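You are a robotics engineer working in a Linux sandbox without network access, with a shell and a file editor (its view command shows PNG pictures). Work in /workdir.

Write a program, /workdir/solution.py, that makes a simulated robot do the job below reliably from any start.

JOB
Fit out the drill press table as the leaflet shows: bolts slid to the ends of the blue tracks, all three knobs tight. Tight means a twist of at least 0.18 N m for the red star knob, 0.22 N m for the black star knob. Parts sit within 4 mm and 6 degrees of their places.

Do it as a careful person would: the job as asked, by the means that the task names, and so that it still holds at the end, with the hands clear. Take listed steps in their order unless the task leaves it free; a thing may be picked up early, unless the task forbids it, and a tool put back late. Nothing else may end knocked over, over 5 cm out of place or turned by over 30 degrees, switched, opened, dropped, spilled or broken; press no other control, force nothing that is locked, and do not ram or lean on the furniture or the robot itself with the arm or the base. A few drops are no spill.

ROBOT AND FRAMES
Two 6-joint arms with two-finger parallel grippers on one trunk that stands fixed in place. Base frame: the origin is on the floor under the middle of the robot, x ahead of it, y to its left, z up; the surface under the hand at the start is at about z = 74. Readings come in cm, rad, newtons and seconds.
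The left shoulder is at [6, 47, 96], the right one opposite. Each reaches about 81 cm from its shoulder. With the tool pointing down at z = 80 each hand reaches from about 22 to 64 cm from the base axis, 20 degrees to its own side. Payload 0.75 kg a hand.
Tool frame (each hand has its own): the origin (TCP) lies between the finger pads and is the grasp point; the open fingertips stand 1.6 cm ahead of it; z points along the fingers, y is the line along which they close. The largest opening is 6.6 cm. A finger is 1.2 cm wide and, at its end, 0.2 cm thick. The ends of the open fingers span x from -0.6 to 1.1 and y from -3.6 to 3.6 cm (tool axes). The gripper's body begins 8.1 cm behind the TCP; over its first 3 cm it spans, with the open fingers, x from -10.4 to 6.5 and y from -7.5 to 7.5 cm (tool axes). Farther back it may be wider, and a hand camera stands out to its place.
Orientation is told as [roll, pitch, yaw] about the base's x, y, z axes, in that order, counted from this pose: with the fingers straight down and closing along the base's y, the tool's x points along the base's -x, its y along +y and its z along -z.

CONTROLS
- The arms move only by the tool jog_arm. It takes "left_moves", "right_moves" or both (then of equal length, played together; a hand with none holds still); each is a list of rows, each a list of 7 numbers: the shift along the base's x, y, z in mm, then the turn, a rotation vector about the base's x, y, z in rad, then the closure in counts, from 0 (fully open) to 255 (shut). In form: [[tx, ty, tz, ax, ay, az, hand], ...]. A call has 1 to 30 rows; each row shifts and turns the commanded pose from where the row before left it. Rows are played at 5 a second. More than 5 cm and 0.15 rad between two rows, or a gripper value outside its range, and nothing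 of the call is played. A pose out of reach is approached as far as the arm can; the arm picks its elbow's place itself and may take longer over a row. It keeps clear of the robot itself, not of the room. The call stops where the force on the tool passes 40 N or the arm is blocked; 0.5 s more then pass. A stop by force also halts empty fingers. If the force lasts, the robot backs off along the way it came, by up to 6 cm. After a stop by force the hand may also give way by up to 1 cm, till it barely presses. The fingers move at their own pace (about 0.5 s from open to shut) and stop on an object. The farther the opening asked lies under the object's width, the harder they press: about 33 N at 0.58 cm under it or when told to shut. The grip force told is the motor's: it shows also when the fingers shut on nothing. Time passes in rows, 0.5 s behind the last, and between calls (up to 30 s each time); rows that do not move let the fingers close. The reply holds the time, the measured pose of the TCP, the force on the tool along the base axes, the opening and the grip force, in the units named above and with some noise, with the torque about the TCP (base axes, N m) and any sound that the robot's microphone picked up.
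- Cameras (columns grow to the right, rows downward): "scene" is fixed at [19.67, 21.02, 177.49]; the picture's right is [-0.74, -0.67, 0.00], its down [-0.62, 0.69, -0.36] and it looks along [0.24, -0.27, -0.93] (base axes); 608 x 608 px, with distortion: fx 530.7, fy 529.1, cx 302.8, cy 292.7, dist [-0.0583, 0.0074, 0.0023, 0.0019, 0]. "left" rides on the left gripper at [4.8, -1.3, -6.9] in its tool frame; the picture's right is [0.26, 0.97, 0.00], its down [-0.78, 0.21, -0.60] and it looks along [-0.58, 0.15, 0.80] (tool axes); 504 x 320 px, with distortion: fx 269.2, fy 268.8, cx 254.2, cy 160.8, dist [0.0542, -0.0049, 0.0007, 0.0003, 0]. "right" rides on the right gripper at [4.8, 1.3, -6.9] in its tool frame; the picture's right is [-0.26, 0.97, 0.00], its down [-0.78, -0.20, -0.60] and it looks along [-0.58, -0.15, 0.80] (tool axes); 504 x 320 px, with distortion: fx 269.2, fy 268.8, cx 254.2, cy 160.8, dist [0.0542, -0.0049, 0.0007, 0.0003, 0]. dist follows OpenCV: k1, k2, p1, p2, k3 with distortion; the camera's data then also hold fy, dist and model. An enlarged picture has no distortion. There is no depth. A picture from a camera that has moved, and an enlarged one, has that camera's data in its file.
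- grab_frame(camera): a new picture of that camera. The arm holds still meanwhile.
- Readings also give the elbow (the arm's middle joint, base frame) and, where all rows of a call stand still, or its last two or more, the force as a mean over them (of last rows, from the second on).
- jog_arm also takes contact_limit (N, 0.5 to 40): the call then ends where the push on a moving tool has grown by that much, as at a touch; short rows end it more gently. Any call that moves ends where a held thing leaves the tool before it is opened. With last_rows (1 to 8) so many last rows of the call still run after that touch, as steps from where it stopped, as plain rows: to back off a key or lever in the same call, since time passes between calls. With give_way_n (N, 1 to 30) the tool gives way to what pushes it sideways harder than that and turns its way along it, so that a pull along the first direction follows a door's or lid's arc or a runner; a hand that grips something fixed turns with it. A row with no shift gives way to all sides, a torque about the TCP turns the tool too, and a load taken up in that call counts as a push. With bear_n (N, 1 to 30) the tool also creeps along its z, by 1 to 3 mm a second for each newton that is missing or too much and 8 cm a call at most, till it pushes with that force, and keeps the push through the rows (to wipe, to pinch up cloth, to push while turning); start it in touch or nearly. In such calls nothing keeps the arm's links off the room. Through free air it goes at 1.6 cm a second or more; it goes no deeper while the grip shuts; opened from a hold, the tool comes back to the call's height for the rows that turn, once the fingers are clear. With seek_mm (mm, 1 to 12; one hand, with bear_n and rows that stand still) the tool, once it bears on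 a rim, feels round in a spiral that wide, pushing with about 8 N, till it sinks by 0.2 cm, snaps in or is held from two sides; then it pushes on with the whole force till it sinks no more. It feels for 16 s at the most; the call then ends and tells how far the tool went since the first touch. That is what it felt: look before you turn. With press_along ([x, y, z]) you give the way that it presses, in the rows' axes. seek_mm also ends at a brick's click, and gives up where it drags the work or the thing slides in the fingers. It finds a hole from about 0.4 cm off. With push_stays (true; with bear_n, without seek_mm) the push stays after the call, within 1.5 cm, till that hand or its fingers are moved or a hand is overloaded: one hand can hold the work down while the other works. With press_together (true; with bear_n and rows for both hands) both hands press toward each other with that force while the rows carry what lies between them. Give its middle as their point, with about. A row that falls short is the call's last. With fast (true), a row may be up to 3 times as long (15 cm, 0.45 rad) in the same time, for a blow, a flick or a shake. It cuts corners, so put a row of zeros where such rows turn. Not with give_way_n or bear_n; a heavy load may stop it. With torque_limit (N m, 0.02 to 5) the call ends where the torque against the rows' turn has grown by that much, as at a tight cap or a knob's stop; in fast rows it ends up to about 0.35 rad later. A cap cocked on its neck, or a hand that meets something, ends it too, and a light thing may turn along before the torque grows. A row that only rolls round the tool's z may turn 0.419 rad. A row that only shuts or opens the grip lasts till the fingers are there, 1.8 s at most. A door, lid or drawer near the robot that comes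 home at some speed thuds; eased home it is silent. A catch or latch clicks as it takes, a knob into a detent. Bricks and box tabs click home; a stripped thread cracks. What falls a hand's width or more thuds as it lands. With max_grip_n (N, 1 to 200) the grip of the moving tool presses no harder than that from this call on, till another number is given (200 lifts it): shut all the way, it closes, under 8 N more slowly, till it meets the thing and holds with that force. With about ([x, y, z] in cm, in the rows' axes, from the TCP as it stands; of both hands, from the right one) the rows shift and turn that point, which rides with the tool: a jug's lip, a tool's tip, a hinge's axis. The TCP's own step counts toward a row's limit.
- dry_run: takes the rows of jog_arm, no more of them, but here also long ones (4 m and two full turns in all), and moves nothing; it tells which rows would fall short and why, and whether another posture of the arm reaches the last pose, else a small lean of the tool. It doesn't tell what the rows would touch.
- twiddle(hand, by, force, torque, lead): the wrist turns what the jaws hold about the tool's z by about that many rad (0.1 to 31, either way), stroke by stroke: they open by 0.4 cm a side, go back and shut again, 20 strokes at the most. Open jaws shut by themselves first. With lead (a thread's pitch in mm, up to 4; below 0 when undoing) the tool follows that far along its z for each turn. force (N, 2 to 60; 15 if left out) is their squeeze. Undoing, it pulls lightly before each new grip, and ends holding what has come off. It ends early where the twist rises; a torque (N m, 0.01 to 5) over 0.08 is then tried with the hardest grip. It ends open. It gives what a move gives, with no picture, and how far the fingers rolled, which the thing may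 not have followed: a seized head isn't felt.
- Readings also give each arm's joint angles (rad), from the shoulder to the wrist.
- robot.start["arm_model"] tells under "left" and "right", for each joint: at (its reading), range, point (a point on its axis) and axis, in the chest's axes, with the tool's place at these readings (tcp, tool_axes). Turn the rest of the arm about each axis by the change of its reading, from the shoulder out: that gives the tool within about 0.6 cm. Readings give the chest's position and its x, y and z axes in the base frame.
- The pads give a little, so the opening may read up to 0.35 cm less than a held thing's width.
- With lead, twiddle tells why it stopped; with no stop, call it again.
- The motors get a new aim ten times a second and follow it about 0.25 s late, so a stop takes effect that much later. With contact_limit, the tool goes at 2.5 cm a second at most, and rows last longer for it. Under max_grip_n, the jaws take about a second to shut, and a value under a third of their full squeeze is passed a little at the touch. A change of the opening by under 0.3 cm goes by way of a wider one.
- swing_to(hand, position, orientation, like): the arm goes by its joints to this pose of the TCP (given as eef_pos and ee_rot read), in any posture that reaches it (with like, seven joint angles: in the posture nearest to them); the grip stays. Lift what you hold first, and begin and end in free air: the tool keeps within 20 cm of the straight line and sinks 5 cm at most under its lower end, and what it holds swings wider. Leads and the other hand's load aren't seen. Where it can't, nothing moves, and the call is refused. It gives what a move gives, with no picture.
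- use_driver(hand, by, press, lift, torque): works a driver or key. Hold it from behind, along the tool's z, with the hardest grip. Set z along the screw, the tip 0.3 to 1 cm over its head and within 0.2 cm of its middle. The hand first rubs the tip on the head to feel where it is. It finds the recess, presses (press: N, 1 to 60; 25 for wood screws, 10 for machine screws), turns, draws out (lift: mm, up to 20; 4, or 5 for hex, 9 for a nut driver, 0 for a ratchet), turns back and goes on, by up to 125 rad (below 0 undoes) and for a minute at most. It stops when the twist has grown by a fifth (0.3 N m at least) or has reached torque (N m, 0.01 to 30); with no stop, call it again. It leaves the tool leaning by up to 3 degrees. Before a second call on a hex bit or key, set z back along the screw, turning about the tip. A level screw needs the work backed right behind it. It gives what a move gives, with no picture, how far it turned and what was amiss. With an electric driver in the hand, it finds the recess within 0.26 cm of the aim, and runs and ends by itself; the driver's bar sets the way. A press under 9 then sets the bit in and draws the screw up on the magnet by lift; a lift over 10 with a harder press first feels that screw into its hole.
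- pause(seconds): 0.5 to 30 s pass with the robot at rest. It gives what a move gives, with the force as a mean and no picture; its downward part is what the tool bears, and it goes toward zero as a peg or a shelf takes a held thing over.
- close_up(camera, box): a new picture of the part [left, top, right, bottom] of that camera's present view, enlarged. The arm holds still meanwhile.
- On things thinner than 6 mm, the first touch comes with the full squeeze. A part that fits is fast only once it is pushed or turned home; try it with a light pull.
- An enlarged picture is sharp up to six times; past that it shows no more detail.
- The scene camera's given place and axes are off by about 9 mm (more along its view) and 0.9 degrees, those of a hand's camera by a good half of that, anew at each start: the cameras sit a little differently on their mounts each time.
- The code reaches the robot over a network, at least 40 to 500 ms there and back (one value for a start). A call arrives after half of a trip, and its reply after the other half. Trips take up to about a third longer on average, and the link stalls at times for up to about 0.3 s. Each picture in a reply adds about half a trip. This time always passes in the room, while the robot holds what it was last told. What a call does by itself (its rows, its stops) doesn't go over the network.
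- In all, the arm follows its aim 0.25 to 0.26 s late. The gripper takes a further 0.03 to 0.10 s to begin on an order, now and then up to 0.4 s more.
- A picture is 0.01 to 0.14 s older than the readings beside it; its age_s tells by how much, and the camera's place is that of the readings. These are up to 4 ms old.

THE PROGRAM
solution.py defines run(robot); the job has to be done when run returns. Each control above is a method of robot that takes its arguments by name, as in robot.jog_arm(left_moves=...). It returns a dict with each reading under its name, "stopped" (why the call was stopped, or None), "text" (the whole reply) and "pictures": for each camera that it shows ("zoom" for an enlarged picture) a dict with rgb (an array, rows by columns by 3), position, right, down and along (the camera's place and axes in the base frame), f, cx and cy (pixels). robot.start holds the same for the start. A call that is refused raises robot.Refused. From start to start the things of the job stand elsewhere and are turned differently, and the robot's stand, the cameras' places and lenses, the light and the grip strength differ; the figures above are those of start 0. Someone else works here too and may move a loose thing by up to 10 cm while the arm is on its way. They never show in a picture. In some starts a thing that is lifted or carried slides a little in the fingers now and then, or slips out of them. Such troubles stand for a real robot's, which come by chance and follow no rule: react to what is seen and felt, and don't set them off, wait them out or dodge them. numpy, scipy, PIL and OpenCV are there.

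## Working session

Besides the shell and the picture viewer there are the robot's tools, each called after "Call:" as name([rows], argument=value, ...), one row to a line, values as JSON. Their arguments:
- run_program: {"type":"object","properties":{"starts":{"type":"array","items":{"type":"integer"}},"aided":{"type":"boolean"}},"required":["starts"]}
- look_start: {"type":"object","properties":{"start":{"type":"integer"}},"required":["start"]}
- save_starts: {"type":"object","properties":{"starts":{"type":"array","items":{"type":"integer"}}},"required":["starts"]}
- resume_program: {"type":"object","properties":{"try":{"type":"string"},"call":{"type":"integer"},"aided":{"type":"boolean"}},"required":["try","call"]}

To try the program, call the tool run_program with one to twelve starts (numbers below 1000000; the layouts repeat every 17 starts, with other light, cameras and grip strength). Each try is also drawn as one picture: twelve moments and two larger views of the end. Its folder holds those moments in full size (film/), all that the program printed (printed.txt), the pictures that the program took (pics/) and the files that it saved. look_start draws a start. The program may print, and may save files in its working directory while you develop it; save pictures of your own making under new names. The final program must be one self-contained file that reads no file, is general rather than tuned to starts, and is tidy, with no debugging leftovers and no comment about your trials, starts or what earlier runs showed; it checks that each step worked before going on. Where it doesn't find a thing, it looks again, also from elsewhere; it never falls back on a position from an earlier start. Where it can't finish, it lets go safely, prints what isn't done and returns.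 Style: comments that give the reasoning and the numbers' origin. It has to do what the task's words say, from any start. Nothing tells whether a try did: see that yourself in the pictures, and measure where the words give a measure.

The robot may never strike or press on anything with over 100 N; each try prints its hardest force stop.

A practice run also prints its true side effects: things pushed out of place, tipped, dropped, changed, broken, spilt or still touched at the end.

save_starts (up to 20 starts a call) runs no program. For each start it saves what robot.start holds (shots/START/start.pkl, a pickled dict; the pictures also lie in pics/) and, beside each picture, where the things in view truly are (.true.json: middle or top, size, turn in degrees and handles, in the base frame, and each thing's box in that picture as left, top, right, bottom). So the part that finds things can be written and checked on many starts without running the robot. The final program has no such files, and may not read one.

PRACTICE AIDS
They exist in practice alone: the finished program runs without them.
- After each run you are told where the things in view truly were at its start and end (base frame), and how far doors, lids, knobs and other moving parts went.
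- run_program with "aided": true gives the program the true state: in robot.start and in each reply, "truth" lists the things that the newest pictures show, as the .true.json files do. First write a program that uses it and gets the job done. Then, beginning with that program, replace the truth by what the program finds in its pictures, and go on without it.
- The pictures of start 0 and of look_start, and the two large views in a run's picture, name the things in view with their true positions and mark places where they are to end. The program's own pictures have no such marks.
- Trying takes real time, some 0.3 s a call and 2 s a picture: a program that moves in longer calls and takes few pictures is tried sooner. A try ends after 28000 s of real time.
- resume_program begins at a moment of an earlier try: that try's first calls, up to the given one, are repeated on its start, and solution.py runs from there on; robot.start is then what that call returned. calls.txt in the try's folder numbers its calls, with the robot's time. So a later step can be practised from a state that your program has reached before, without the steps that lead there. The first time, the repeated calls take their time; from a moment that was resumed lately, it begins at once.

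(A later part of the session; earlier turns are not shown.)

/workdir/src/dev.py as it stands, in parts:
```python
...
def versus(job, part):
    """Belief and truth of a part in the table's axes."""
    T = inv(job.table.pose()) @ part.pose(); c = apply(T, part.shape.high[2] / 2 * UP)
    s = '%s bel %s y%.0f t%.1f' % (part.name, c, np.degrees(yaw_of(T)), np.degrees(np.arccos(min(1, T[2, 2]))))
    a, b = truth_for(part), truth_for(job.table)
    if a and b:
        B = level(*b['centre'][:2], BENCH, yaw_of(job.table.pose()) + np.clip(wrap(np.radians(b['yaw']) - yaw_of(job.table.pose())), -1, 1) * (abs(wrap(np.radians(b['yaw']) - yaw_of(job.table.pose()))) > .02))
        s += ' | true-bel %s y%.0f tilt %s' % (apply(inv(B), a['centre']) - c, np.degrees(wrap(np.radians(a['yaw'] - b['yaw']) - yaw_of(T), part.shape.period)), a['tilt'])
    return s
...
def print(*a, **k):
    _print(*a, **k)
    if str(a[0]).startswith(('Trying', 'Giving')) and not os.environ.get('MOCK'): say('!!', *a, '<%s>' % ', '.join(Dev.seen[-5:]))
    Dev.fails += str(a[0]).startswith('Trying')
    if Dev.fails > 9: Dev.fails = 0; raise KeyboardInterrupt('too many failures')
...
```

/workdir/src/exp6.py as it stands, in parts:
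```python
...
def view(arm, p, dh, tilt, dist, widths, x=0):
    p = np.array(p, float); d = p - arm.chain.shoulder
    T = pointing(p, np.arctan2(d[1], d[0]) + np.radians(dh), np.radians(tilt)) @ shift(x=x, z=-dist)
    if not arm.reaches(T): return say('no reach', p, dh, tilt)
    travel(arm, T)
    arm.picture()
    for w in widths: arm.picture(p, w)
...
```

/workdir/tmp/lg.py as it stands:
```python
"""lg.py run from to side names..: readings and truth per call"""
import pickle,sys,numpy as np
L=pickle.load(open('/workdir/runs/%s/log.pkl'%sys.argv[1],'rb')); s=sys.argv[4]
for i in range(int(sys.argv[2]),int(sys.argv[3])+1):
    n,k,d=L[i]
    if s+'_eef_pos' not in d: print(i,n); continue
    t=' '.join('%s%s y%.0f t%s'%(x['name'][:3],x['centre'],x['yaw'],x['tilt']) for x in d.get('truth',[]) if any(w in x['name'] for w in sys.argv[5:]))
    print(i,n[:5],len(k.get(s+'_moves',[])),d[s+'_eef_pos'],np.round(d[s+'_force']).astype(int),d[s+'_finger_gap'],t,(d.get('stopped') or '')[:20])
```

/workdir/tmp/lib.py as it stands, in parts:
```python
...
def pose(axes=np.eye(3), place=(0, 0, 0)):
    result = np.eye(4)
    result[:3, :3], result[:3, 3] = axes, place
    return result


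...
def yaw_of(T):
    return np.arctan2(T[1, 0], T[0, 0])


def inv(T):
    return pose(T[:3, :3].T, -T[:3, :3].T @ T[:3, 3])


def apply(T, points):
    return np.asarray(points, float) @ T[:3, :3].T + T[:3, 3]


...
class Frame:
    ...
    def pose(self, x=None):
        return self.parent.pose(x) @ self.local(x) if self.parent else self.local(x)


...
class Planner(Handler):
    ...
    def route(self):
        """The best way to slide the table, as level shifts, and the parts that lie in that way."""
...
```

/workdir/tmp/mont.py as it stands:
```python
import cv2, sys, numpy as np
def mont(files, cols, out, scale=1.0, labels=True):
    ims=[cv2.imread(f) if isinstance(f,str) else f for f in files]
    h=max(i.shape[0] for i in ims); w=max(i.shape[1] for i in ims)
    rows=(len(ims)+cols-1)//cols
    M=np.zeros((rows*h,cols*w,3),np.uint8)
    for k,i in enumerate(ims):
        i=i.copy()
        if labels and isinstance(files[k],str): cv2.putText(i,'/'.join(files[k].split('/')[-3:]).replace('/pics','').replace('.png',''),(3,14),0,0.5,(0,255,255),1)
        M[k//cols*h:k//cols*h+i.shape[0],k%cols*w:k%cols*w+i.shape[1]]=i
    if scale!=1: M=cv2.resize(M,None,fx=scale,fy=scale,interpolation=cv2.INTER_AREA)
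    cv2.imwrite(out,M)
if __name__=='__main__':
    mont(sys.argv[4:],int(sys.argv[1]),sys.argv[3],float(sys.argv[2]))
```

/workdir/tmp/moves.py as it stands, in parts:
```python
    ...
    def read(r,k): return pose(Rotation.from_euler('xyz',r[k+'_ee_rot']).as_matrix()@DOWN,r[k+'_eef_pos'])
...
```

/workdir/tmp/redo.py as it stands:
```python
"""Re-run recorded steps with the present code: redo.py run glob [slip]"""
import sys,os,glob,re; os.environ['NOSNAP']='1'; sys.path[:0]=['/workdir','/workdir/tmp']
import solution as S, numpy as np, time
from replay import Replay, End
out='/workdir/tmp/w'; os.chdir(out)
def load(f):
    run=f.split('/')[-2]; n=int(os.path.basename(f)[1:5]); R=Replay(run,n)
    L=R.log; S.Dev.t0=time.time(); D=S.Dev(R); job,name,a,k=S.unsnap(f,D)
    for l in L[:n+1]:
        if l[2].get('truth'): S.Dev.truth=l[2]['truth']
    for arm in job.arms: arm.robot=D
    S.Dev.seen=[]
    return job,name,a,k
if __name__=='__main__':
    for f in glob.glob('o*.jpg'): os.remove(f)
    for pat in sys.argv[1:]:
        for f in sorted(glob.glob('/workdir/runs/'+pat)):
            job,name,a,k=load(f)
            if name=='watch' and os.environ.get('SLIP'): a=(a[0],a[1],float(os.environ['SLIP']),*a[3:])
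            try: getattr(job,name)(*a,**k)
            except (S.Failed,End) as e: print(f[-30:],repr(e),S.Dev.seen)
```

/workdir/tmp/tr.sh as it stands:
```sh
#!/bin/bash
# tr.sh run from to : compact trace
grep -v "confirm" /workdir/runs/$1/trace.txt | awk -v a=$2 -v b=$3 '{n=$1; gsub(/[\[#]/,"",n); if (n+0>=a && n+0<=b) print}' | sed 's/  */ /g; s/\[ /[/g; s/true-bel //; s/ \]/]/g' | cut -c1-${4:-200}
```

```bash
cd /workdir && ls runs/022_start73/s*.pkl | head -20; cat > tmp/t10.py <<'E'
import sys; sys.path.insert(0,'/workdir/tmp')
from redo import *
f=sorted(glob.glob('/workdir/runs/022_start73/s0093_route.pkl'))[0]
job,name,a,k=load(f)
print(S.apply(job.camera.pose(),job.outline).round(1))
for t in job.things: print(t.name,t.pose()[:3,3],np.degrees(S.yaw_of(t.pose())).round())
print(job.camera.pose()[:3,3], job.view.read[:3,3])
E
python3 tmp/t10.py
```

```text
runs/022_start73/s0000_survey.pkl
runs/022_start73/s0005_calibrate.pkl
runs/022_start73/s0010_calibrate.pkl
runs/022_start73/s0093_place_table.pkl
runs/022_start73/s0093_recover.pkl
runs/022_start73/s0093_route.pkl
runs/022_start73/s0095_place_table.pkl
runs/022_start73/s0095_recover.pkl
runs/022_start73/s0095_route.pkl
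runs/022_start73/s0097_place_table.pkl
runs/022_start73/s0097_recover.pkl
runs/022_start73/s0097_route.pkl
runs/022_start73/s0099_place_table.pkl
runs/022_start73/s0099_recover.pkl
runs/022_start73/s0099_route.pkl
runs/022_start73/s0101_place_table.pkl
runs/022_start73/s0101_recover.pkl
runs/022_start73/s0101_route.pkl
runs/022_start73/s0103_place_table.pkl
runs/022_start73/s0103_recover.pkl
[[ 27.1  18.5  74. ]
 [ 26.1  17.5  74. ]
 [ 26.   14.2  75.3]
 [ 25.3 -28.8  74.8]
 [ 25.5 -49.8  74.5]
 [ 26.5 -50.8  74.5]
 [ 48.4 -57.7  74.4]
 [ 50.3 -58.2  74.3]
 [ 50.9 -57.9  74. ]
 [ 51.5 -57.4  72.9]
 [ 53.5 -55.4  72.9]
 [ 56.1 -52.4  73. ]
 [ 76.9 -27.8  73.1]
 [ 78.5 -25.8  73.1]
 [ 69.8  -3.1  73.5]
 [ 68.8  -2.1  73.5]
 [ 46.6  15.2  73.8]]
table [54.93 -4.56 74.04] -94.0
hardware board [ 46.45 -31.16  74.02] -90.0
fence [41.53 17.72 74.02] -8.0
insert [50.7  34.12 73.97] 40.0
stop block [60.63 21.33 73.98] 17.0
black knob [ 37.78 -41.03  73.99] -10.0
black knob [ 44.65 -45.    73.97] 6.0
red knob [35.91 -9.91 74.  ] 20.0
bolt [ 46.46 -23.66  74.54] -90.0
bolt [ 46.45 -28.66  74.52] -90.0
washer [ 46.45 -33.66  76.21] -90.0
washer [ 46.45 -38.66  76.2 ] -90.0
leaflet [73.15  3.21 71.27] -91.0
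[ 16.23 -86.83 119.14] [ 17.65 -87.15 118.98]
```

```bash
cd /workdir && cat >> tmp/t10.py <<'E'
try: print(job.route()[0][-1])
except S.Failed as e: print(e)
job.outline=S.apply(S.inv(job.camera.pose()),[[25.5,-58,74],[78,-58,74],[78,58,74],[25.5,58,74]])
r=job.route(); print(r[0][-1],[t.name for t in r[1]])
E
python3 tmp/t10.py | tail -4; tmp/tr.sh 022_start216 0 460 200 | grep -v "^.*watch\|tighten" | head -70
```

```text
[ 16.23 -86.83 119.14] [ 17.65 -87.15 118.98]
there is no place for the table where the hands reach all its seats
[93 t0] route [-18.    1.5   0. ] ['red knob'] <>
[-18.    1.5   0. ] ['red knob']
[10 t18] calibrate True [-0.08 -0.2 0.79] <finge 1.00, finge 1.00>
[15 t23] calibrate True [0.13 -0.05 0.52] <finge 1.00, finge 1.00>
[50 t76] !! Trying again: the fence is not where it was. <stop -1.00, black -1.00, black -1.00, red k -1.00, fence 0.28 0.57 0.57>
[50 t76] recover doubted ['fence']
[55 t84] recognise fence True <black -1.00, black -1.00, red k -1.00, fence 0.28 0.57 0.57, fence 0.59 0.88>
[55 t84] relocate fence bel [-10.42 -29. 2.73] y-98 t0.1 | [0.96 -0.75 0.07] y1 tilt 0 <>
[62 t97] calibrate True [-0.07 -0.2 0.79] <finge 1.00, finge 1.00>
[67 t102] calibrate True [0.11 -0.04 0.49] <finge 1.00, finge 1.00>
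[102 t155] !! Trying again: the fence is not where it was. <stop -1.00, black -1.00, black -1.00, red k -1.00, fence 0.01 0.57 0.57>
[102 t155] recover doubted ['fence']
[107 t162] recognise fence True <black -1.00, black -1.00, red k -1.00, fence 0.01 0.57 0.57, fence 0.73 0.88>
[107 t162] relocate fence bel [-10.4 -28.96 2.73] y-98 t0.1 | [0.94 -0.79 0.07] y1 tilt 0 <>
[114 t175] calibrate True [-0.07 -0.19 0.78] <finge 1.00, finge 1.00>
[119 t180] calibrate True [0.12 -0.03 0.44] <finge 1.00, finge 1.00>
[154 t231] !! Trying again: the fence is not where it was. <stop -1.00, black -1.00, black -1.00, red k -1.00, fence 0.04 0.68 0.68>
[154 t231] recover doubted ['fence']
[159 t239] recognise fence True <black -1.00, black -1.00, red k -1.00, fence 0.04 0.68 0.68, fence 0.59 0.88>
[159 t239] relocate fence bel [-10.5 -28.89 2.72] y-98 t0.0 | [1.03 -0.86 0.08] y1 tilt 0 <>
[166 t251] calibrate True [-0.07 -0.19 0.77] <finge 1.00, finge 1.00>
[171 t256] calibrate True [0.13 -0.03 0.43] <finge 1.00, finge 1.00>
[206 t309] !! Trying again: the fence is not where it was. <stop -1.00, black -1.00, black -1.00, red k -1.00, fence 0.04 0.44 0.44>
[206 t309] recover doubted ['fence']
[211 t316] recognise fence True <black -1.00, black -1.00, red k -1.00, fence 0.04 0.44 0.44, fence 0.45 0.88>
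[211 t316] relocate fence bel [-10.51 -28.89 2.72] y-98 t0.0 | [1.05 -0.86 0.08] y1 tilt 0 <>
[218 t329] calibrate True [-0.07 -0.19 0.8] <finge 1.00, finge 1.00>
[223 t334] calibrate True [0.12 -0.04 0.46] <finge 1.00, finge 1.00>
[267 t406] survey tab 1.0/2 har 1.6/1 fen 1.5/1 ins 1.0/2 sto 0.8/1 bla 1.7/2 bla 1.2/2 red 1.0/2 leaf True off [13 -13 20 0 -27 -30] [30 10 -11 -16 -38 -57] <inser -1.00, stop -1.00, black -1.00, bla
[267 t406] route [-13.5 -6. 0.] [] <>
[282 t445] grasp left table True gap 5.44 lean 18 miss [0. -0.01 0.16] <table 0.78 0.80, table 0.70 0.70, table 0.70>
[292 t463] pull tab 0.8/1 har 1.6/1 fen 1.4/1 ins 1.0/2 sto 0.7/1 bla 1.7/2 bla 1.2/2 red 1.1/2 leaf True off [18 -10 19 -6 -28 -23] [29 11 -12 -16 -38 -57] <table 0.93>
[292 t463] route [0. 0. 0.] [] <>
[304 t492] grasp right bolt True gap 0.60 lean 31 miss [0.08 -0.06 0.12] <hardw 0.84, bolt 1.00, hardw 0.83, bolt 0.97, bolt 0.85>
[324 t521] inspect False [-0.1 -13.83 0.02] bolt bel [-9.57 -7.58 4.3] y-178 t0.8 | [-0.17 0.27 -0.] y-1 tilt 0 <table 0.82, table 0.86, bolt 0.96>
[324 t521] push_home before 13.83
[333 t535] grasp right bolt True gap 0.62 lean 19 miss [-0. -0.02 0.18] <table 0.85, bolt 0.90, table 0.75 0.76, bolt 0.94, bolt 0.90>
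[341 t547] inspect True [-0.02 -0.05 -0.03] bolt bel [-9.49 6.2 4.25] y180 t0.5 | [-0.02 0.04 0.05] y2 tilt 0 <table 0.90, table 0.83, bolt 0.90>
[341 t547] push_home bolt short 0.05 <>
[351 t564] grasp right bolt True gap 0.58 lean 10 miss [-0.06 -0. 0.1] <hardw 0.84, bolt 0.89, hardw 0.79, bolt 0.92, bolt 0.88>
[370 t591] inspect False [-0.05 -14.01 -0.05] bolt bel [9.47 -7.78 4.23] y180 t0.4 | [-0.03 0.04 0.07] y-1 tilt 0 <table 0.81, table 0.78, bolt 0.94>
[370 t591] push_home before 14.01
[379 t603] grasp right bolt True gap 0.62 lean 0 miss [0.01 -0.02 0.1] <table 0.95, bolt 0.78, table 0.81, bolt 0.91, bolt 0.92>
[387 t616] inspect True [0.06 -0.01 0.] bolt bel [9.55 6.22 4.28] y178 t0.3 | [0.05 -0.02 0.02] y2 tilt 0 <table 0.89, table 1.00, bolt 0.82>
[387 t616] push_home bolt short 0.01 <>
[399 t641] grasp left insert True gap 5.50 lean 18 miss [0.01 0. 0.09] <inser 0.98, inser 0.91, inser 0.88>
[415 t669] inspect True [-0.02 0.13 -0.08] insert bel [-0.01 -1.1 1.62] y-90 t2.1 | [0.01 -0.1 0.08] y-0 tilt 0 <table 0.78 0.78, table 0.81, inser 0.74 0.91>
[425 t689] grasp left fence True gap 3.92 lean 25 miss [-0. -0.04 0.13] <fence 0.95, fence 0.94, fence 0.93>
[441 t717] inspect False [0.09 -7.36 0.] fence bel [0.09 -1.12 5.2] y-60 t0.0 | [0.01 0.02 -0.] y0 tilt 0 <table 0.80, table 0.80, fence 0.62 0.81>
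[441 t717] set_aside fence bel [0.09 -1.12 5.2] y-60 t0.0 | [0.01 0.02 -0.] y0 tilt 0 <>
[454 t745] grasp right fence True gap 3.92 lean 0 miss [-0.01 -0.02 0.08] <table 0.79, fence 0.69 0.65, table 0.72 0.72, fence 0.81, fence 0.99>
 #457 jog_arm stopped in row 10 (right hand): the held thing left the tool; the commanded pose is now the measured one
[457 t750] !! Trying again: the fence is not where it was. <>
[457 t750] recover doubted ['fence']
```

```bash
cd /workdir && sed -n 3,23p runs/022_start216/trace.txt | sed 's/  */ /g' | cut -c1-160; ls runs/022_start216/o00[2-5]*; python3 tmp/lg.py 022_start216 453 462 right cherry
```

```text
 confirm leaflet [68. 12.5] 0.68 0.20 1.09
 confirm leaflet [67.5 9. ] 0.70 0.67 1.12
 confirm leaflet [68. 18.5] 0.45 0.44 0.00
 confirm leaflet [67.5 1.5] 0.41 0.24 0.00
 confirm table [51. -0.5] 0.91 0.50 1.82
 confirm hardware board [ 59.67 -27.29] 0.83 0.52 1.68
 confirm fence [60.52 26.73] 0.71 0.01 1.00 0.96 1.90
 confirm insert [44.84 22.51] 0.99 1.95
 confirm stop block [29.73 24.37] 0.88 1.64
 confirm black knob [ 43.98 -42.63] 0.89 1.77
 confirm black knob [ 44.05 -22.79] 0.87 1.74
 confirm red knob [ 30.91 -23.02] 0.33 0.00
 confirm red knob [ 59.21 -49.73] -1.00 0.00
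 confirm red knob [53.08 42.15] -1.00 0.00
 confirm red knob [44.98 47.92] -1.00 0.00
 confirm red knob [ 58.5 -47.5] -1.00 0.00
 confirm red knob [37. 56.] -1.00 0.00
 confirm red knob [40. 55.5] -1.00 0.00
 confirm red knob [ 75. -36.] -1.00 0.00
 confirm red knob [ 31. -22.5] 0.75 1.69
[50 t76] !! Trying again: the fence is not where it was. <stop -1.00, black -1.00, black -1.00, red k -1.00, fence 0.28 0.57 0.57>
runs/022_start216/o0031_5.jpg
runs/022_start216/o0040_6.jpg
runs/022_start216/o0047_7.jpg
runs/022_start216/o0050_8.jpg
runs/022_start216/o0055_9.jpg
runs/022_start216/o0059_0.jpg
453 jog_a 4 [38.48, -8.34, 79.61] [ 0 -3  7] 3.92 che[38.1, -7.6, 79.2] y120 t0 
454 close_up
455 jog_a 5 [38.32, -8.46, 84.2] [ -1  -2 -12] 3.92 che[38.0, -7.7, 83.8] y120 t1 
456 swing 0 [38.34, -8.46, 84.24] [ 2  3 -3] 3.92 che[38.0, -7.7, 83.8] y120 t1 
457 jog_a 15 [33.53, -18.31, 89.31] [8 7 2] 0.02 che[33.5, -15.1, 79.2] y136 t0 stopped in row 10 (r
458 jog_a 0 [33.49, -18.33, 89.29] [7 5 2] 0.02 che[33.5, -15.1, 79.2] y136 t0 
459 jog_a 4 [33.34, -18.35, 89.16] [8 8 1] 6.59 che[33.5, -15.1, 79.2] y136 t0 
460 swing 0 [33.33, -18.35, 89.16] [ 0  0 -1] 6.59 che[33.5, -15.1, 79.2] y136 t0 
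461 jog_a 21 [38.19, -16.01, 96.42] [-14 -13  -5] 6.59 che[33.5, -15.1, 79.2] y136 t0 
462 grab_frame
```

```bash
cd /workdir && python3 tmp/mont.py 3 1 tmp/m.png runs/022_start216/o0047_7.jpg runs/022_start216/o0050_8.jpg runs/022_start216/o0055_9.jpg $(ls runs/022_start216/pics/*scene.png | sed -n '2p;$p') ; sed -n 165,200p runs/022_start216/trace.txt | sed 's/  */ /g' | cut -c1-160
```

```text
[457 t750] !! Trying again: the fence is not where it was. <>
[457 t750] recover doubted ['fence']
[467 t766] recognise fence False <table 0.73 0.73, fence 0.01 0.01, table 0.71 0.67, fence 0.01 0.01>
 confirm table [39. -3.5] 0.26 0.21 0.00
 confirm table [39.5 -7.5] 0.33 0.50 0.87
 confirm table [39. 0.] 0.18 0.21 0.00
 confirm table [45. -3.5] 0.11 0.09 0.00
 confirm table [ 45. -12.] 0.08 0.11 0.00
 confirm table [ 47.5 -10.5] 0.07 0.10 0.00
 confirm table [48.5 -7. ] 0.13 0.16 0.00
 confirm table [48. -3.5] 0.06 0.07 0.00
 confirm table [39.5 -7.5] 0.39 0.66 0.97
 confirm table [44.5 -3.5] 0.13 0.09 0.00
 confirm table [39.5 1. ] 0.21 0.26 0.00
 confirm table [54. -4.] 0.08 0.06 0.00
 confirm table [39.5 -7.5] 0.48 0.81 1.45
 confirm table [43.5 -9.5] 0.05 0.09 0.00
 confirm table [44. -4.] 0.10 0.18 0.00
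 confirm table [54.5 -9. ] 0.05 0.02 0.00
[492 t817] recognise fence False <red k -1.00, table 0.73 0.73, fence 0.01 0.01, table 0.69 0.69, fence 0.01 0.01>
[500 t830] recognise fence False <table 0.78 0.78, fence 0.14 0.19, table 0.81, fence 0.01 0.01>
 confirm fence [ 47.5 -25.5] 0.16 0.01 0.23 0.01 0.00
 confirm fence [38. 18.] 0.12 0.01 0.16 0.01 0.00
 confirm fence [30. 31.] 0.07 0.01 0.07 0.00 0.00
 confirm fence [ 44.5 -21.5] 0.16 0.01 0.29 0.01 0.00
 confirm fence [ 47.5 -25.5] 0.16 0.01 0.18 0.01 0.00
 confirm fence [38.5 20.5] 0.06 0.01 0.13 0.01 0.00
 confirm fence [30. 31.] 0.09 0.01 0.08 0.01 0.00
 confirm fence [46. 6.] 0.11 0.01 0.08 0.01 0.00
 confirm fence [ 39. -18.5] 0.22 0.01 0.44 0.01 0.00
 confirm fence [ 47. -26.5] 0.01 0.01 0.01 0.01 0.00
 confirm fence [59. 6.5] 0.08 0.01 0.06 0.01 0.00
 confirm fence [57. 0.5] 0.12 0.01 0.04 0.01 0.00
 confirm fence [ 67.5 -35. ] 0.09 0.01 0.16 0.01 0.00
 confirm fence [ 66. -39.5] 0.06 0.01 0.01 0.01 0.00
 confirm fence [ 71. -28.] 0.08 0.01 0.13 0.01 0.00
```

View /workdir/tmp/m.png

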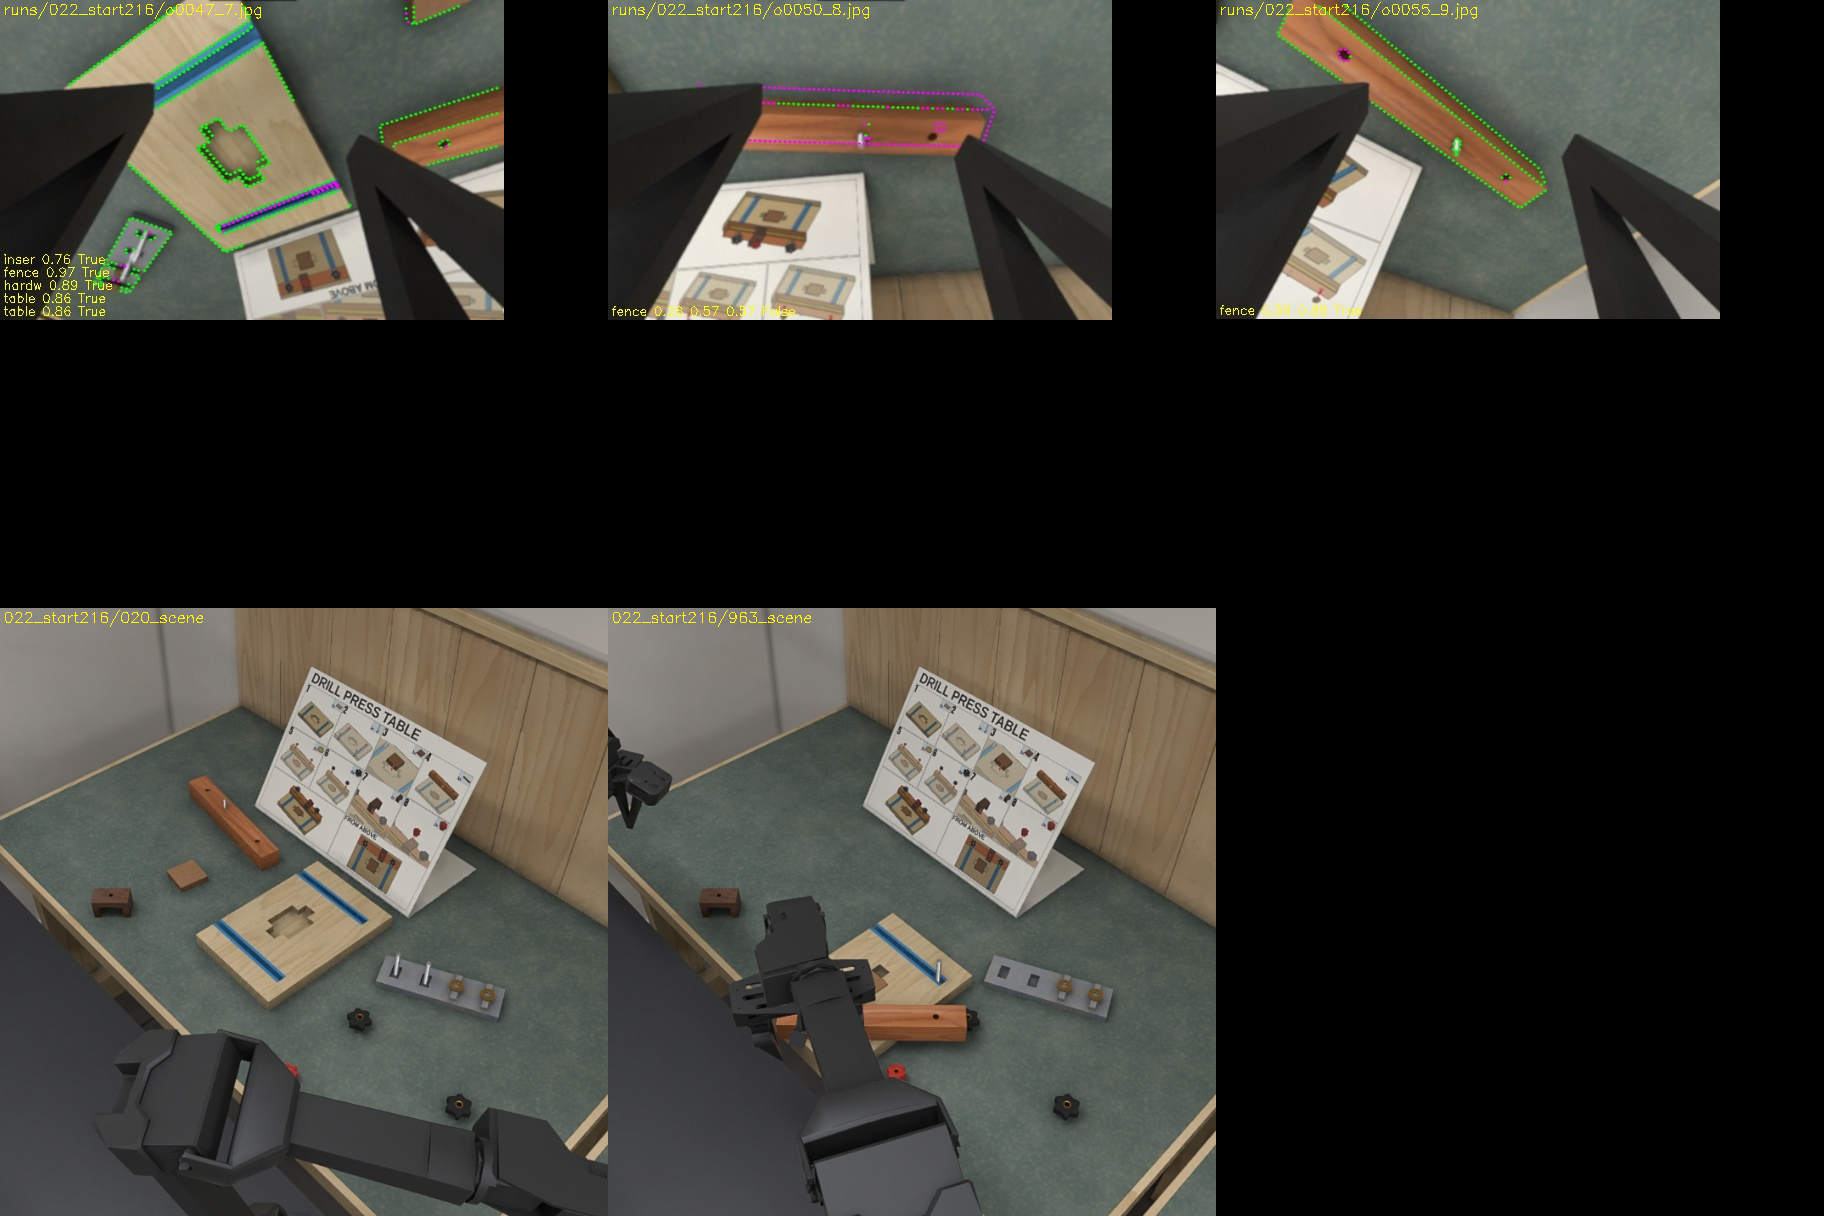

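```bash
cd /workdir && tmp/tr.sh 022_start213 262 440 200; python3 tmp/lg.py 022_start213 378 394 right washer | sed 's/wid\[55.5[^t]*t0//'
```

```text
[265 t503] watch miss [-0.09 -0.02 5.31] [0. -0. 0.] hand [0.01 0. 0.02] F [2. -4. 5.] [-0. 0.09 0.09] y-0 tilt 0 <inser 0.99, table 0.80>
[267 t506] watch miss [-0.02 0.01 2.02] [-0. -0. -0.] hand [0.01 0. 0.01] F [2. -5. 6.] [0.01 0.1 0.08] y0 tilt 0 <inser 0.85, table 0.80>
[269 t509] watch miss [-0. -0.04 0.92] [0. 1. -0.] hand [0.02 0. 0.] F [4. -5. 6.] [0.04 0.08 0.08] y0 tilt 1 <inser 0.82, table 0.73 0.70>
[271 t512] watch miss [-0.02 -0.09 0.89] [0. 0. -0.] hand [0.02 0. -0.] F [-10. 14. 5.] [-0.02 0.07 0.11] y0 tilt 0 <inser 0.85, table 0.71 0.72>
[278 t521] inspect True [-0.12 -0.08 0.08] insert bel [-0.1 -1.24 1.78] y-1 t3.2 | [0.06 0.02 -0.08] y1 tilt 0 <table 0.80, table 0.80, inser 0.69 0.93>
[282 t528] !! Trying again: the fence is not where it was. <fence 0.01 0.01>
[282 t528] recover doubted ['fence']
[290 t542] recognise fence False <fence 0.01 0.01, fence 0.12 0.01, fence 0.04 0.45>
[294 t549] relocate fence bel [22.84 6.32 2.79] y-61 t0.3 | [-0.05 0.29 0.01] y-0 tilt 0 <hardw 0.94, stop 0.89, black 1.00, black 1.00, red k 0.85>
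[303 t567] grasp left fence True gap 3.96 lean 0 miss [-0.01 -0.01 0.1] <fence 0.92, fence 0.88, fence 1.00>
 #304 jog_arm stopped in row 6 (left hand): the held thing left the tool; the commanded pose is now the measured one
[304 t570] !! Trying again: the fence is not where it was. <>
[304 t570] recover doubted ['fence']
[309 t576] recognise fence True <fence 0.77 0.77>
[309 t576] relocate fence bel [22.62 6.48 2.81] y-61 t0.3 | [0.05 0.31 -0.01] y0 tilt 0 <>
[318 t590] grasp left fence True gap 3.96 lean 0 miss [0.06 -0.01 0.1] <fence 0.91, fence 0.75 0.75, fence 1.00>
[322 t598] watch miss [0.17 0.32 8.36] [0. -0. -0.] hand [-0.07 -0.01 -0.1] F [-10. 14. -2.] [-0.09 -0.06 -0.06] y0 tilt 1 <fence 0.95, table 0.79>
[325 t604] watch miss [0. 0.05 5.25] [0. -0. 0.] hand [-0.07 -0.01 -0.1] F [2. -5. 3.] [-0.04 0.02 0.05] y1 tilt 1 <fence 0.96, table 0.64 0.67>
[327 t607] watch miss [-0.09 -0.19 4.13] [-0. 0. -0.] hand [-0.07 -0.01 -0.1] F [2. -4. 3.] [-0. 0.11 -0.03] y0 tilt 0 <fence 0.92, table 0.63 0.64>
[329 t611] watch miss [0.05 0.05 0.03] [0. 0. 0.] hand [-0.07 -0.01 -0.1] F [2. -2. 8.] [-0.09 0.01 -0.03] y1 tilt 0 <fence 0.96, table 0.72 0.76>
[336 t621] inspect True [0.05 0.02 -0.] fence bel [0.06 6.26 5.2] y0 t0.3 | [-0.1 0.03 0.] y1 tilt 0 <table 0.86, table 0.87, fence 0.80>
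[336 t621] push_home before 0.03
[336 t621] push_home fence short 0.03 <>
[348 t648] grasp right washer True gap 2.29 lean 0 miss [-0.09 0. 0.04] <hardw 0.90, washe 1.00, hardw 0.87, washe 0.97, washe 0.97>
[352 t655] watch miss [-0.1 -0.07 3.88] [-0. 0. 0.] hand [0.09 -0. -0.02] F [3. 4. 5.] [-0.02 -0.08 -0.] y1 tilt 0 <washe 0.93, table 0.69 0.70>
[355 t662] watch miss [-0.08 -0.09 0.49] [-1. 0. -0.] hand [0.08 -0. -0.04] F [-0. -1. 5.] [0.04 -0.14 -0.02] y1 tilt 0 <washe 0.85, table 0.62 0.61>
[357 t665] watch miss [-0.06 0.04 0.5] [-0. 1. 0.] hand [0.09 0. -0.05] F [-0. -1. 6.] [0. -0.13 -0.03] y1 tilt 0 <washe 0.85, table 0.62 0.62>
[363 t673] inspect False [-21.76 -7.36 -3.66] washer bel [-12.18 -1.16 2.53] y-90 t0.0 | [-0.01 -0.1 -0.03] y1 tilt 0 <table 0.80, table 0.71, washe 0.98>
[363 t673] set_aside washer bel [-12.18 -1.16 2.53] y-90 t0.0 | [-0.01 -0.1 -0.03] y1 tilt 0 <>
[377 t706] grasp left washer True gap 2.12 lean 10 miss [0.02 0.15 -0.09] <table 0.99, washe 1.00, table 0.81, washe 0.92, washe 0.86>
[381 t714] watch miss [0.11 -0.04 4.95] [-1. -0. -0.] hand [0.16 0.02 0.09] F [-11. 10. 1.] [-0.13 0.07 0.03] y6 tilt 0 <washe 0.84, table 0.88, fence 0.99, bolt 0.77 0.88>
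[384 t721] watch miss [0.02 -0.03 1.73] [0. -0. 0.] hand [0.15 0.02 0.07] F [2. -2. 6.] [-0.05 0.08 0.07] y7 tilt 1 <washe 0.97, table 1.00, fence 0.96, bolt -1.00>
[386 t724] watch miss [-0.03 0.06 0.48] [0. 1. 0.] hand [0.16 0.02 0.04] F [2. -4. 5.] [-0.1 0.14 0.03] y7 tilt 1 <washe 0.89, table 1.00, fence 0.86, bolt 0.95>
[388 t726] watch miss [0.02 0.04 0.] [0. -0. 0.] hand [0.17 0.01 0.03] F [3. -3. 6.] [-0.12 0.11 -0.] y7 tilt 0 <washe 0.82, table 1.00, fence 0.76 0.75, bolt 0.97>
[394 t735] inspect False [-0.21 0.5 0.81] washer bel [9.32 6.75 6.92] y-12 t3.0 | [0.17 -0.44 -0.82] y4 tilt 0 <bolt 0.74 0.81, table 0.99, fence 1.00, bolt 0.96, washe 0.66 0.86>
[394 t735] !! Trying again: the washer does not sit in its place. <>
[394 t735] recover doubted []
[405 t757] grasp left washer False gap 3.83 lean 2 miss [0.03 0.04 0.11] <washe 0.69 0.83, table 0.99, fence 0.99, bolt 0.94, washe 0.81>
[415 t774] grasp left washer False gap 3.81 lean 2 miss [-0.02 0.06 0.01] <washe 0.64 0.93, table 0.98, fence 0.94, bolt 0.87, washe 0.68 0.72>
[426 t794] grasp left washer False gap 3.80 lean 2 miss [-0.01 0.03 0.01] <washe 0.73 0.94, table 0.97, fence 0.96, bolt 0.94, washe 0.81>
[436 t811] grasp left washer False gap 3.79 lean 2 miss [-0.09 0.02 0.06] <washe 0.74 0.72, table 0.94, fence 0.95, bolt 0.93, washe 0.81>
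[436 t811] !! Trying again: the washer could not be gripped. <>
[436 t811] recover doubted []
378 jog_a 0 [21.7, -67.35, 100.13] [ 3 -2 -1] 6.59 wid[32.8, -3.3, 81.7] y-28 t0  
379 swing 0 [21.7, -67.35, 100.14] [ 3 -3  0] 6.59 wid[32.8, -3.4, 81.7] y-28 t0  
380 jog_a 0 [21.7, -67.34, 100.15] [ 1 -3 -1] 6.59 wid[37.8, 18.9, 85.1] y48 t0  
381 grab_frame
382 jog_a 0 [21.7, -67.34, 100.16] [ 1 -3 -1] 6.59 wid[37.7, 18.8, 81.9] y48 t1  
383 jog_a 0 [21.7, -67.34, 100.17] [ 2 -2 -1] 6.59 wid[37.8, 18.9, 81.9] y48 t1  
384 close_up
385 jog_a 0 [21.69, -67.33, 100.2] [ 2 -2  0] 6.59 wid[37.7, 18.8, 80.7] y49 t1  
386 close_up
387 jog_a 0 [21.69, -67.33, 100.21] [ 2 -2  0] 6.59 wid[37.7, 18.9, 80.1] y49 t0  
388 close_up
389 jog_a 0 [21.69, -67.33, 100.21] [ 2 -2  0] 6.59 wid[37.8, 18.9, 80.1] y49 t0  
390 jog_a 0 [21.69, -67.33, 100.22] [ 1 -2  0] 6.59 wid[37.8, 18.9, 80.1] y49 t0  
391 jog_a 0 [21.69, -67.33, 100.22] [ 2 -2 -1] 6.59 wid[37.8, 18.9, 80.1] y49 t0  
392 jog_a 0 [21.69, -67.33, 100.23] [ 1 -2  0] 6.59 wid[37.8, 18.9, 80.1] y49 t0  
393 grab_frame
394 close_up
```

```bash
cd /workdir && grep -n "fence\|regrip\|inspect.*knob" runs/022_start71/trace.txt | grep -v confirm | sed 's/  */ /g; s/\[ /[/g; s/true-bel //' | cut -c1-190 | sed -n 2,40p
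```

```text
22:[63 t123] grasp left fence True gap 3.98 lean 0 miss [0.1 0.02 0.06] <fence 0.90, fence 0.81, fence 1.00>
23:[67 t129] watch miss [0.13 -0.04 3.83] [0. -0. -0.] hand [-0.1 -0. -0.06] F [4. -1. 3.] [0.13 -0.01 -0.11] y0 tilt 0 <fence 0.93>
24:[70 t134] watch miss [0.13 -0.07 0.5 ] [-0. -0. 0.] hand [-0.1 -0. -0.06] F [4. -2. 2.] [0.15 -0.03 -0.08] y1 tilt 1 <fence 0.97>
25:[72 t137] watch miss [-0.12 -0.02 0.07] [-0. 0. -0.] hand [-0.1 -0. -0.06] F [4. -2. 7.] [0.2 0. -0.05] y0 tilt 0 <fence 0.97>
26:[78 t146] inspect False [-24.85 -6.95 -2.41] fence bel [-24.85 -0.71 2.79] y-101 t0.1 | [-0.1 0.04 0.01] y-0 tilt 0 <table 0.94, fence 0.96>
27:[78 t146] set_aside fence bel [-24.85 -0.71 2.79] y-101 t0.1 | [-0.1 0.04 0.01] y-0 tilt 0 <>
67:[269 t467] !! Trying again: the fence is not where it was. <fence 0.10 0.28>
68:[269 t467] recover doubted ['fence']
69:[277 t481] recognise fence False <fence 0.10 0.28, fence 0.01 0.57, fence 0.01 0.56>
70:[285 t492] recognise fence False <table 0.96, fence 0.10 0.01, table 0.94, fence 0.01 0.01>
72:[289 t496] relocate fence bel [-26.16 5.54 2.81] y-102 t0.1 | [0.12 0.04 -0.01] y1 tilt 0 <hardw 0.97, stop 0.97, black -1.00, black -1.00, red k -1.00>
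73:[299 t515] grasp left fence True gap 3.96 lean 0 miss [0.08 -0.05 -0.06] <fence 1.00, fence 0.82, fence 0.96>
74:[303 t523] watch miss [-0.24 -0.09 7.78] [-0. 0. 0.] hand [-0.11 0. 0.57] F [-17. 20. -4.] [-0.06 -0.04 0.12] y1 tilt 0 <fence 0.29 0.95, table 0.88>
75:[306 t529] watch miss [-0.03 0.05 5.06] [0. 0. -0.] hand [-0.11 0. 0.58] F [4. -5. 3.] [0.03 -0.05 0.14] y0 tilt 0 <fence 0.96, table 0.70 0.69>
76:[308 t532] watch miss [0.08 -0.03 4.12] [0. -1. -0.] hand [-0.11 0.01 0.58] F [3. -4. 4.] [-0.01 -0.08 0.08] y0 tilt 1 <fence 0.97, table 0.63 0.63>
77:[310 t536] watch miss [0.07 -0. 0.04] [0. -0. 0.] hand [-0.11 0.01 0.58] F [2. -2. 4.] [0.03 0.04 0.06] y1 tilt 0 <fence 0.96, table 0.75 0.80>
78:[317 t546] inspect True [0.07 -0.06 -0.01] fence bel [0.06 6.19 5.19] y1 t0.2 | [0.07 -0.02 0.01] y0 tilt 0 <table 0.87, table 0.88, fence 0.88>
80:[317 t546] push_home fence short 0.16 <>
88:[361 t632] watch miss [-0.01 0.17 4.96] [1. -0. 0.] hand [0.41 0.02 0.02] F [4. -4. -7.] [0.06 0.05 0.03] y6 tilt 1 <washe 0.98, table 0.92, fence 0.96, bolt -1.00>
89:[364 t638] watch miss [0.14 0.01 1.69] [-0. 0. 0.] hand [0.4 0.02 0.02] F [2. -3. 6.] [0.04 0.05 -0. ] y7 tilt 0 <washe 0.98, table 1.00, fence 0.95, bolt -1.00>
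90:[366 t641] watch miss [-0. -0.09 0.3 ] [-0. -0. -0.] hand [0.4 0.02 0.01] F [-2. 1. 3.] [0.02 0.05 -0.03] y7 tilt 1 <washe 0.95, table 1.00, fence 0.98, bolt 1.00>
91:[368 t643] watch miss [-0.03 -0.05 0.03] [1. -0. 0.] hand [0.41 0.02 0.01] F [-14. 12. 6.] [0.03 0.05 0.02] y7 tilt 0 <washe 0.72 0.84, table 1.00, fence 0.98, bolt 1.00>
92:[374 t650] inspect True [-0.06 -0.05 0.02] washer bel [-9.47 6.15 6.19] y-0 t0.9 | [0.05 -0.01 -0.09] y-7 tilt 0 <bolt -1.00, table 0.97, fence 0.90, bolt 1.00, washe 0.89>
94:[389 t680] watch miss [-0.05 -0.11 5.15] [-0. 0. 0.] hand [0.07 -0. -0.05] F [-9. -11. 2.] [-0.01 -0.1 0.01] y1 tilt 0 <washe 0.96, table -1.00, fence 0.69 0.69, bolt -1.00>
95:[392 t685] watch miss [0.03 -0.05 1.78] [-0. -0. -0.] hand [0.07 -0. -0.05] F [1. 2. 6.] [-0.03 -0.05 -0.02] y2 tilt 0 <washe 0.97, table -1.00, fence 0.91, bolt -1.00>
96:[394 t688] watch miss [0.01 0.03 0.5 ] [-0. 0. 0.] hand [0.07 -0. -0.05] F [1. 2. 5.] [-0.03 -0.12 0. ] y2 tilt 0 <washe 0.94, table 1.00, fence 0.97, bolt 0.91>
97:[396 t690] watch miss [-0.08 0.03 0.69] [-0. -0. -0.] hand [0.06 -0. -0.04] F [-14. -21. 1.] [0.06 -0.1 0.03] y2 tilt 0 <washe 0.97, table 1.00, fence 0.93, bolt 0.94>
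98:[402 t697] inspect True [-0.06 -0.01 -0.01] washer bel [9.5 6.18 6.16] y-15 t0.9 | [0.06 -0.07 -0.06] y2 tilt 0 <bolt -1.00, table 1.00, fence 0.91, bolt 0.91, washe 0.96>
100:[402 t697] push_home fence short 0.12 <>
105:[428 t748] inspect False [24.48 27.28 -6.7 ] black knob bel [34. 33.6 1.1] y170 t0.0 | [-0.11 -0.07 0. ] y1 tilt 0 <table -1.00, black 0.82>
108:[442 t771] watch miss [0.11 -0.08 4.66] [-0. -0. -0.] hand [0.04 -0.01 -0.1 ] F [-15. -20. 0.] [-0.03 -0.14 0.05] y1 tilt 1 <black 0.75 0.78, table 0.87, fence 0.99, bolt -1.00>
109:[444 t774] watch miss [-0.01 -0.02 1.42] [-0. -0. -0.] hand [0.04 -0.01 -0.1 ] F [2. 2. 6.] [0.06 -0.14 -0.01] y1 tilt 1 <black 0.79, table 1.00, fence 0.84, bolt -1.00>
110:[446 t777] watch miss [-0.03 0.08 0.55] [0. -0. 0.] hand [0.04 -0.01 -0.1 ] F [1. 2. 6.] [0.06 -0.13 0.06] y2 tilt 0 <black 0.79, table 1.00, fence 0.87, bolt -1.00>
111:[449 t783] watch miss [0.11 -0.01 0.67] [-1. -1. 0.] hand [0.04 -0. -0.1 ] F [19. 26. -8.] [-0.1 -0.01 0.04] y1 tilt 1 <black 0.76 0.76, table 0.99, fence 1.00, bolt -1.00>
112:[457 t798] regrip short 0.03 [0.09 -0.01 0.44] off [-0.13 0. -0.06] [-0.05 0.08 0.08] y1 tilt 0 <table 0.92, fence 0.80, bolt -1.00, black 0.78 0.79>
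113:[466 t822] regrip short 0.05 [0.1 0.01 0.35] off [-0.08 0. 0.01] [-0.02 -0.02 0.07] y1 tilt 0 <table 0.86, fence 0.84, bolt -1.00, black 0.68 0.69>
114:[477 t852] regrip short 0.07 [0.11 0.01 0.28] off [0.04 0. -0.4 ] [-0.03 -0.03 0.04] y1 tilt 0 <table 0.78 0.78, fence 0.86, bolt -1.00, black 0.63 0.63>
115:[488 t880] regrip short 0.08 [0.14 -0.02 0.18] off [-0.09 0. -0.02] [-0.03 -0.04 0.04] y1 tilt 0 <table 0.79, fence 0.84, bolt -1.00, black 0.70 0.71>
116:[499 t908] regrip short 0.07 [0.04 -0.14 0.05] off [-0.32 0. 0.2 ] [-0.14 0.07 0.07] y1 tilt 1 <table 0.78, fence 0.85, bolt -1.00, black 0.69 0.70>
```

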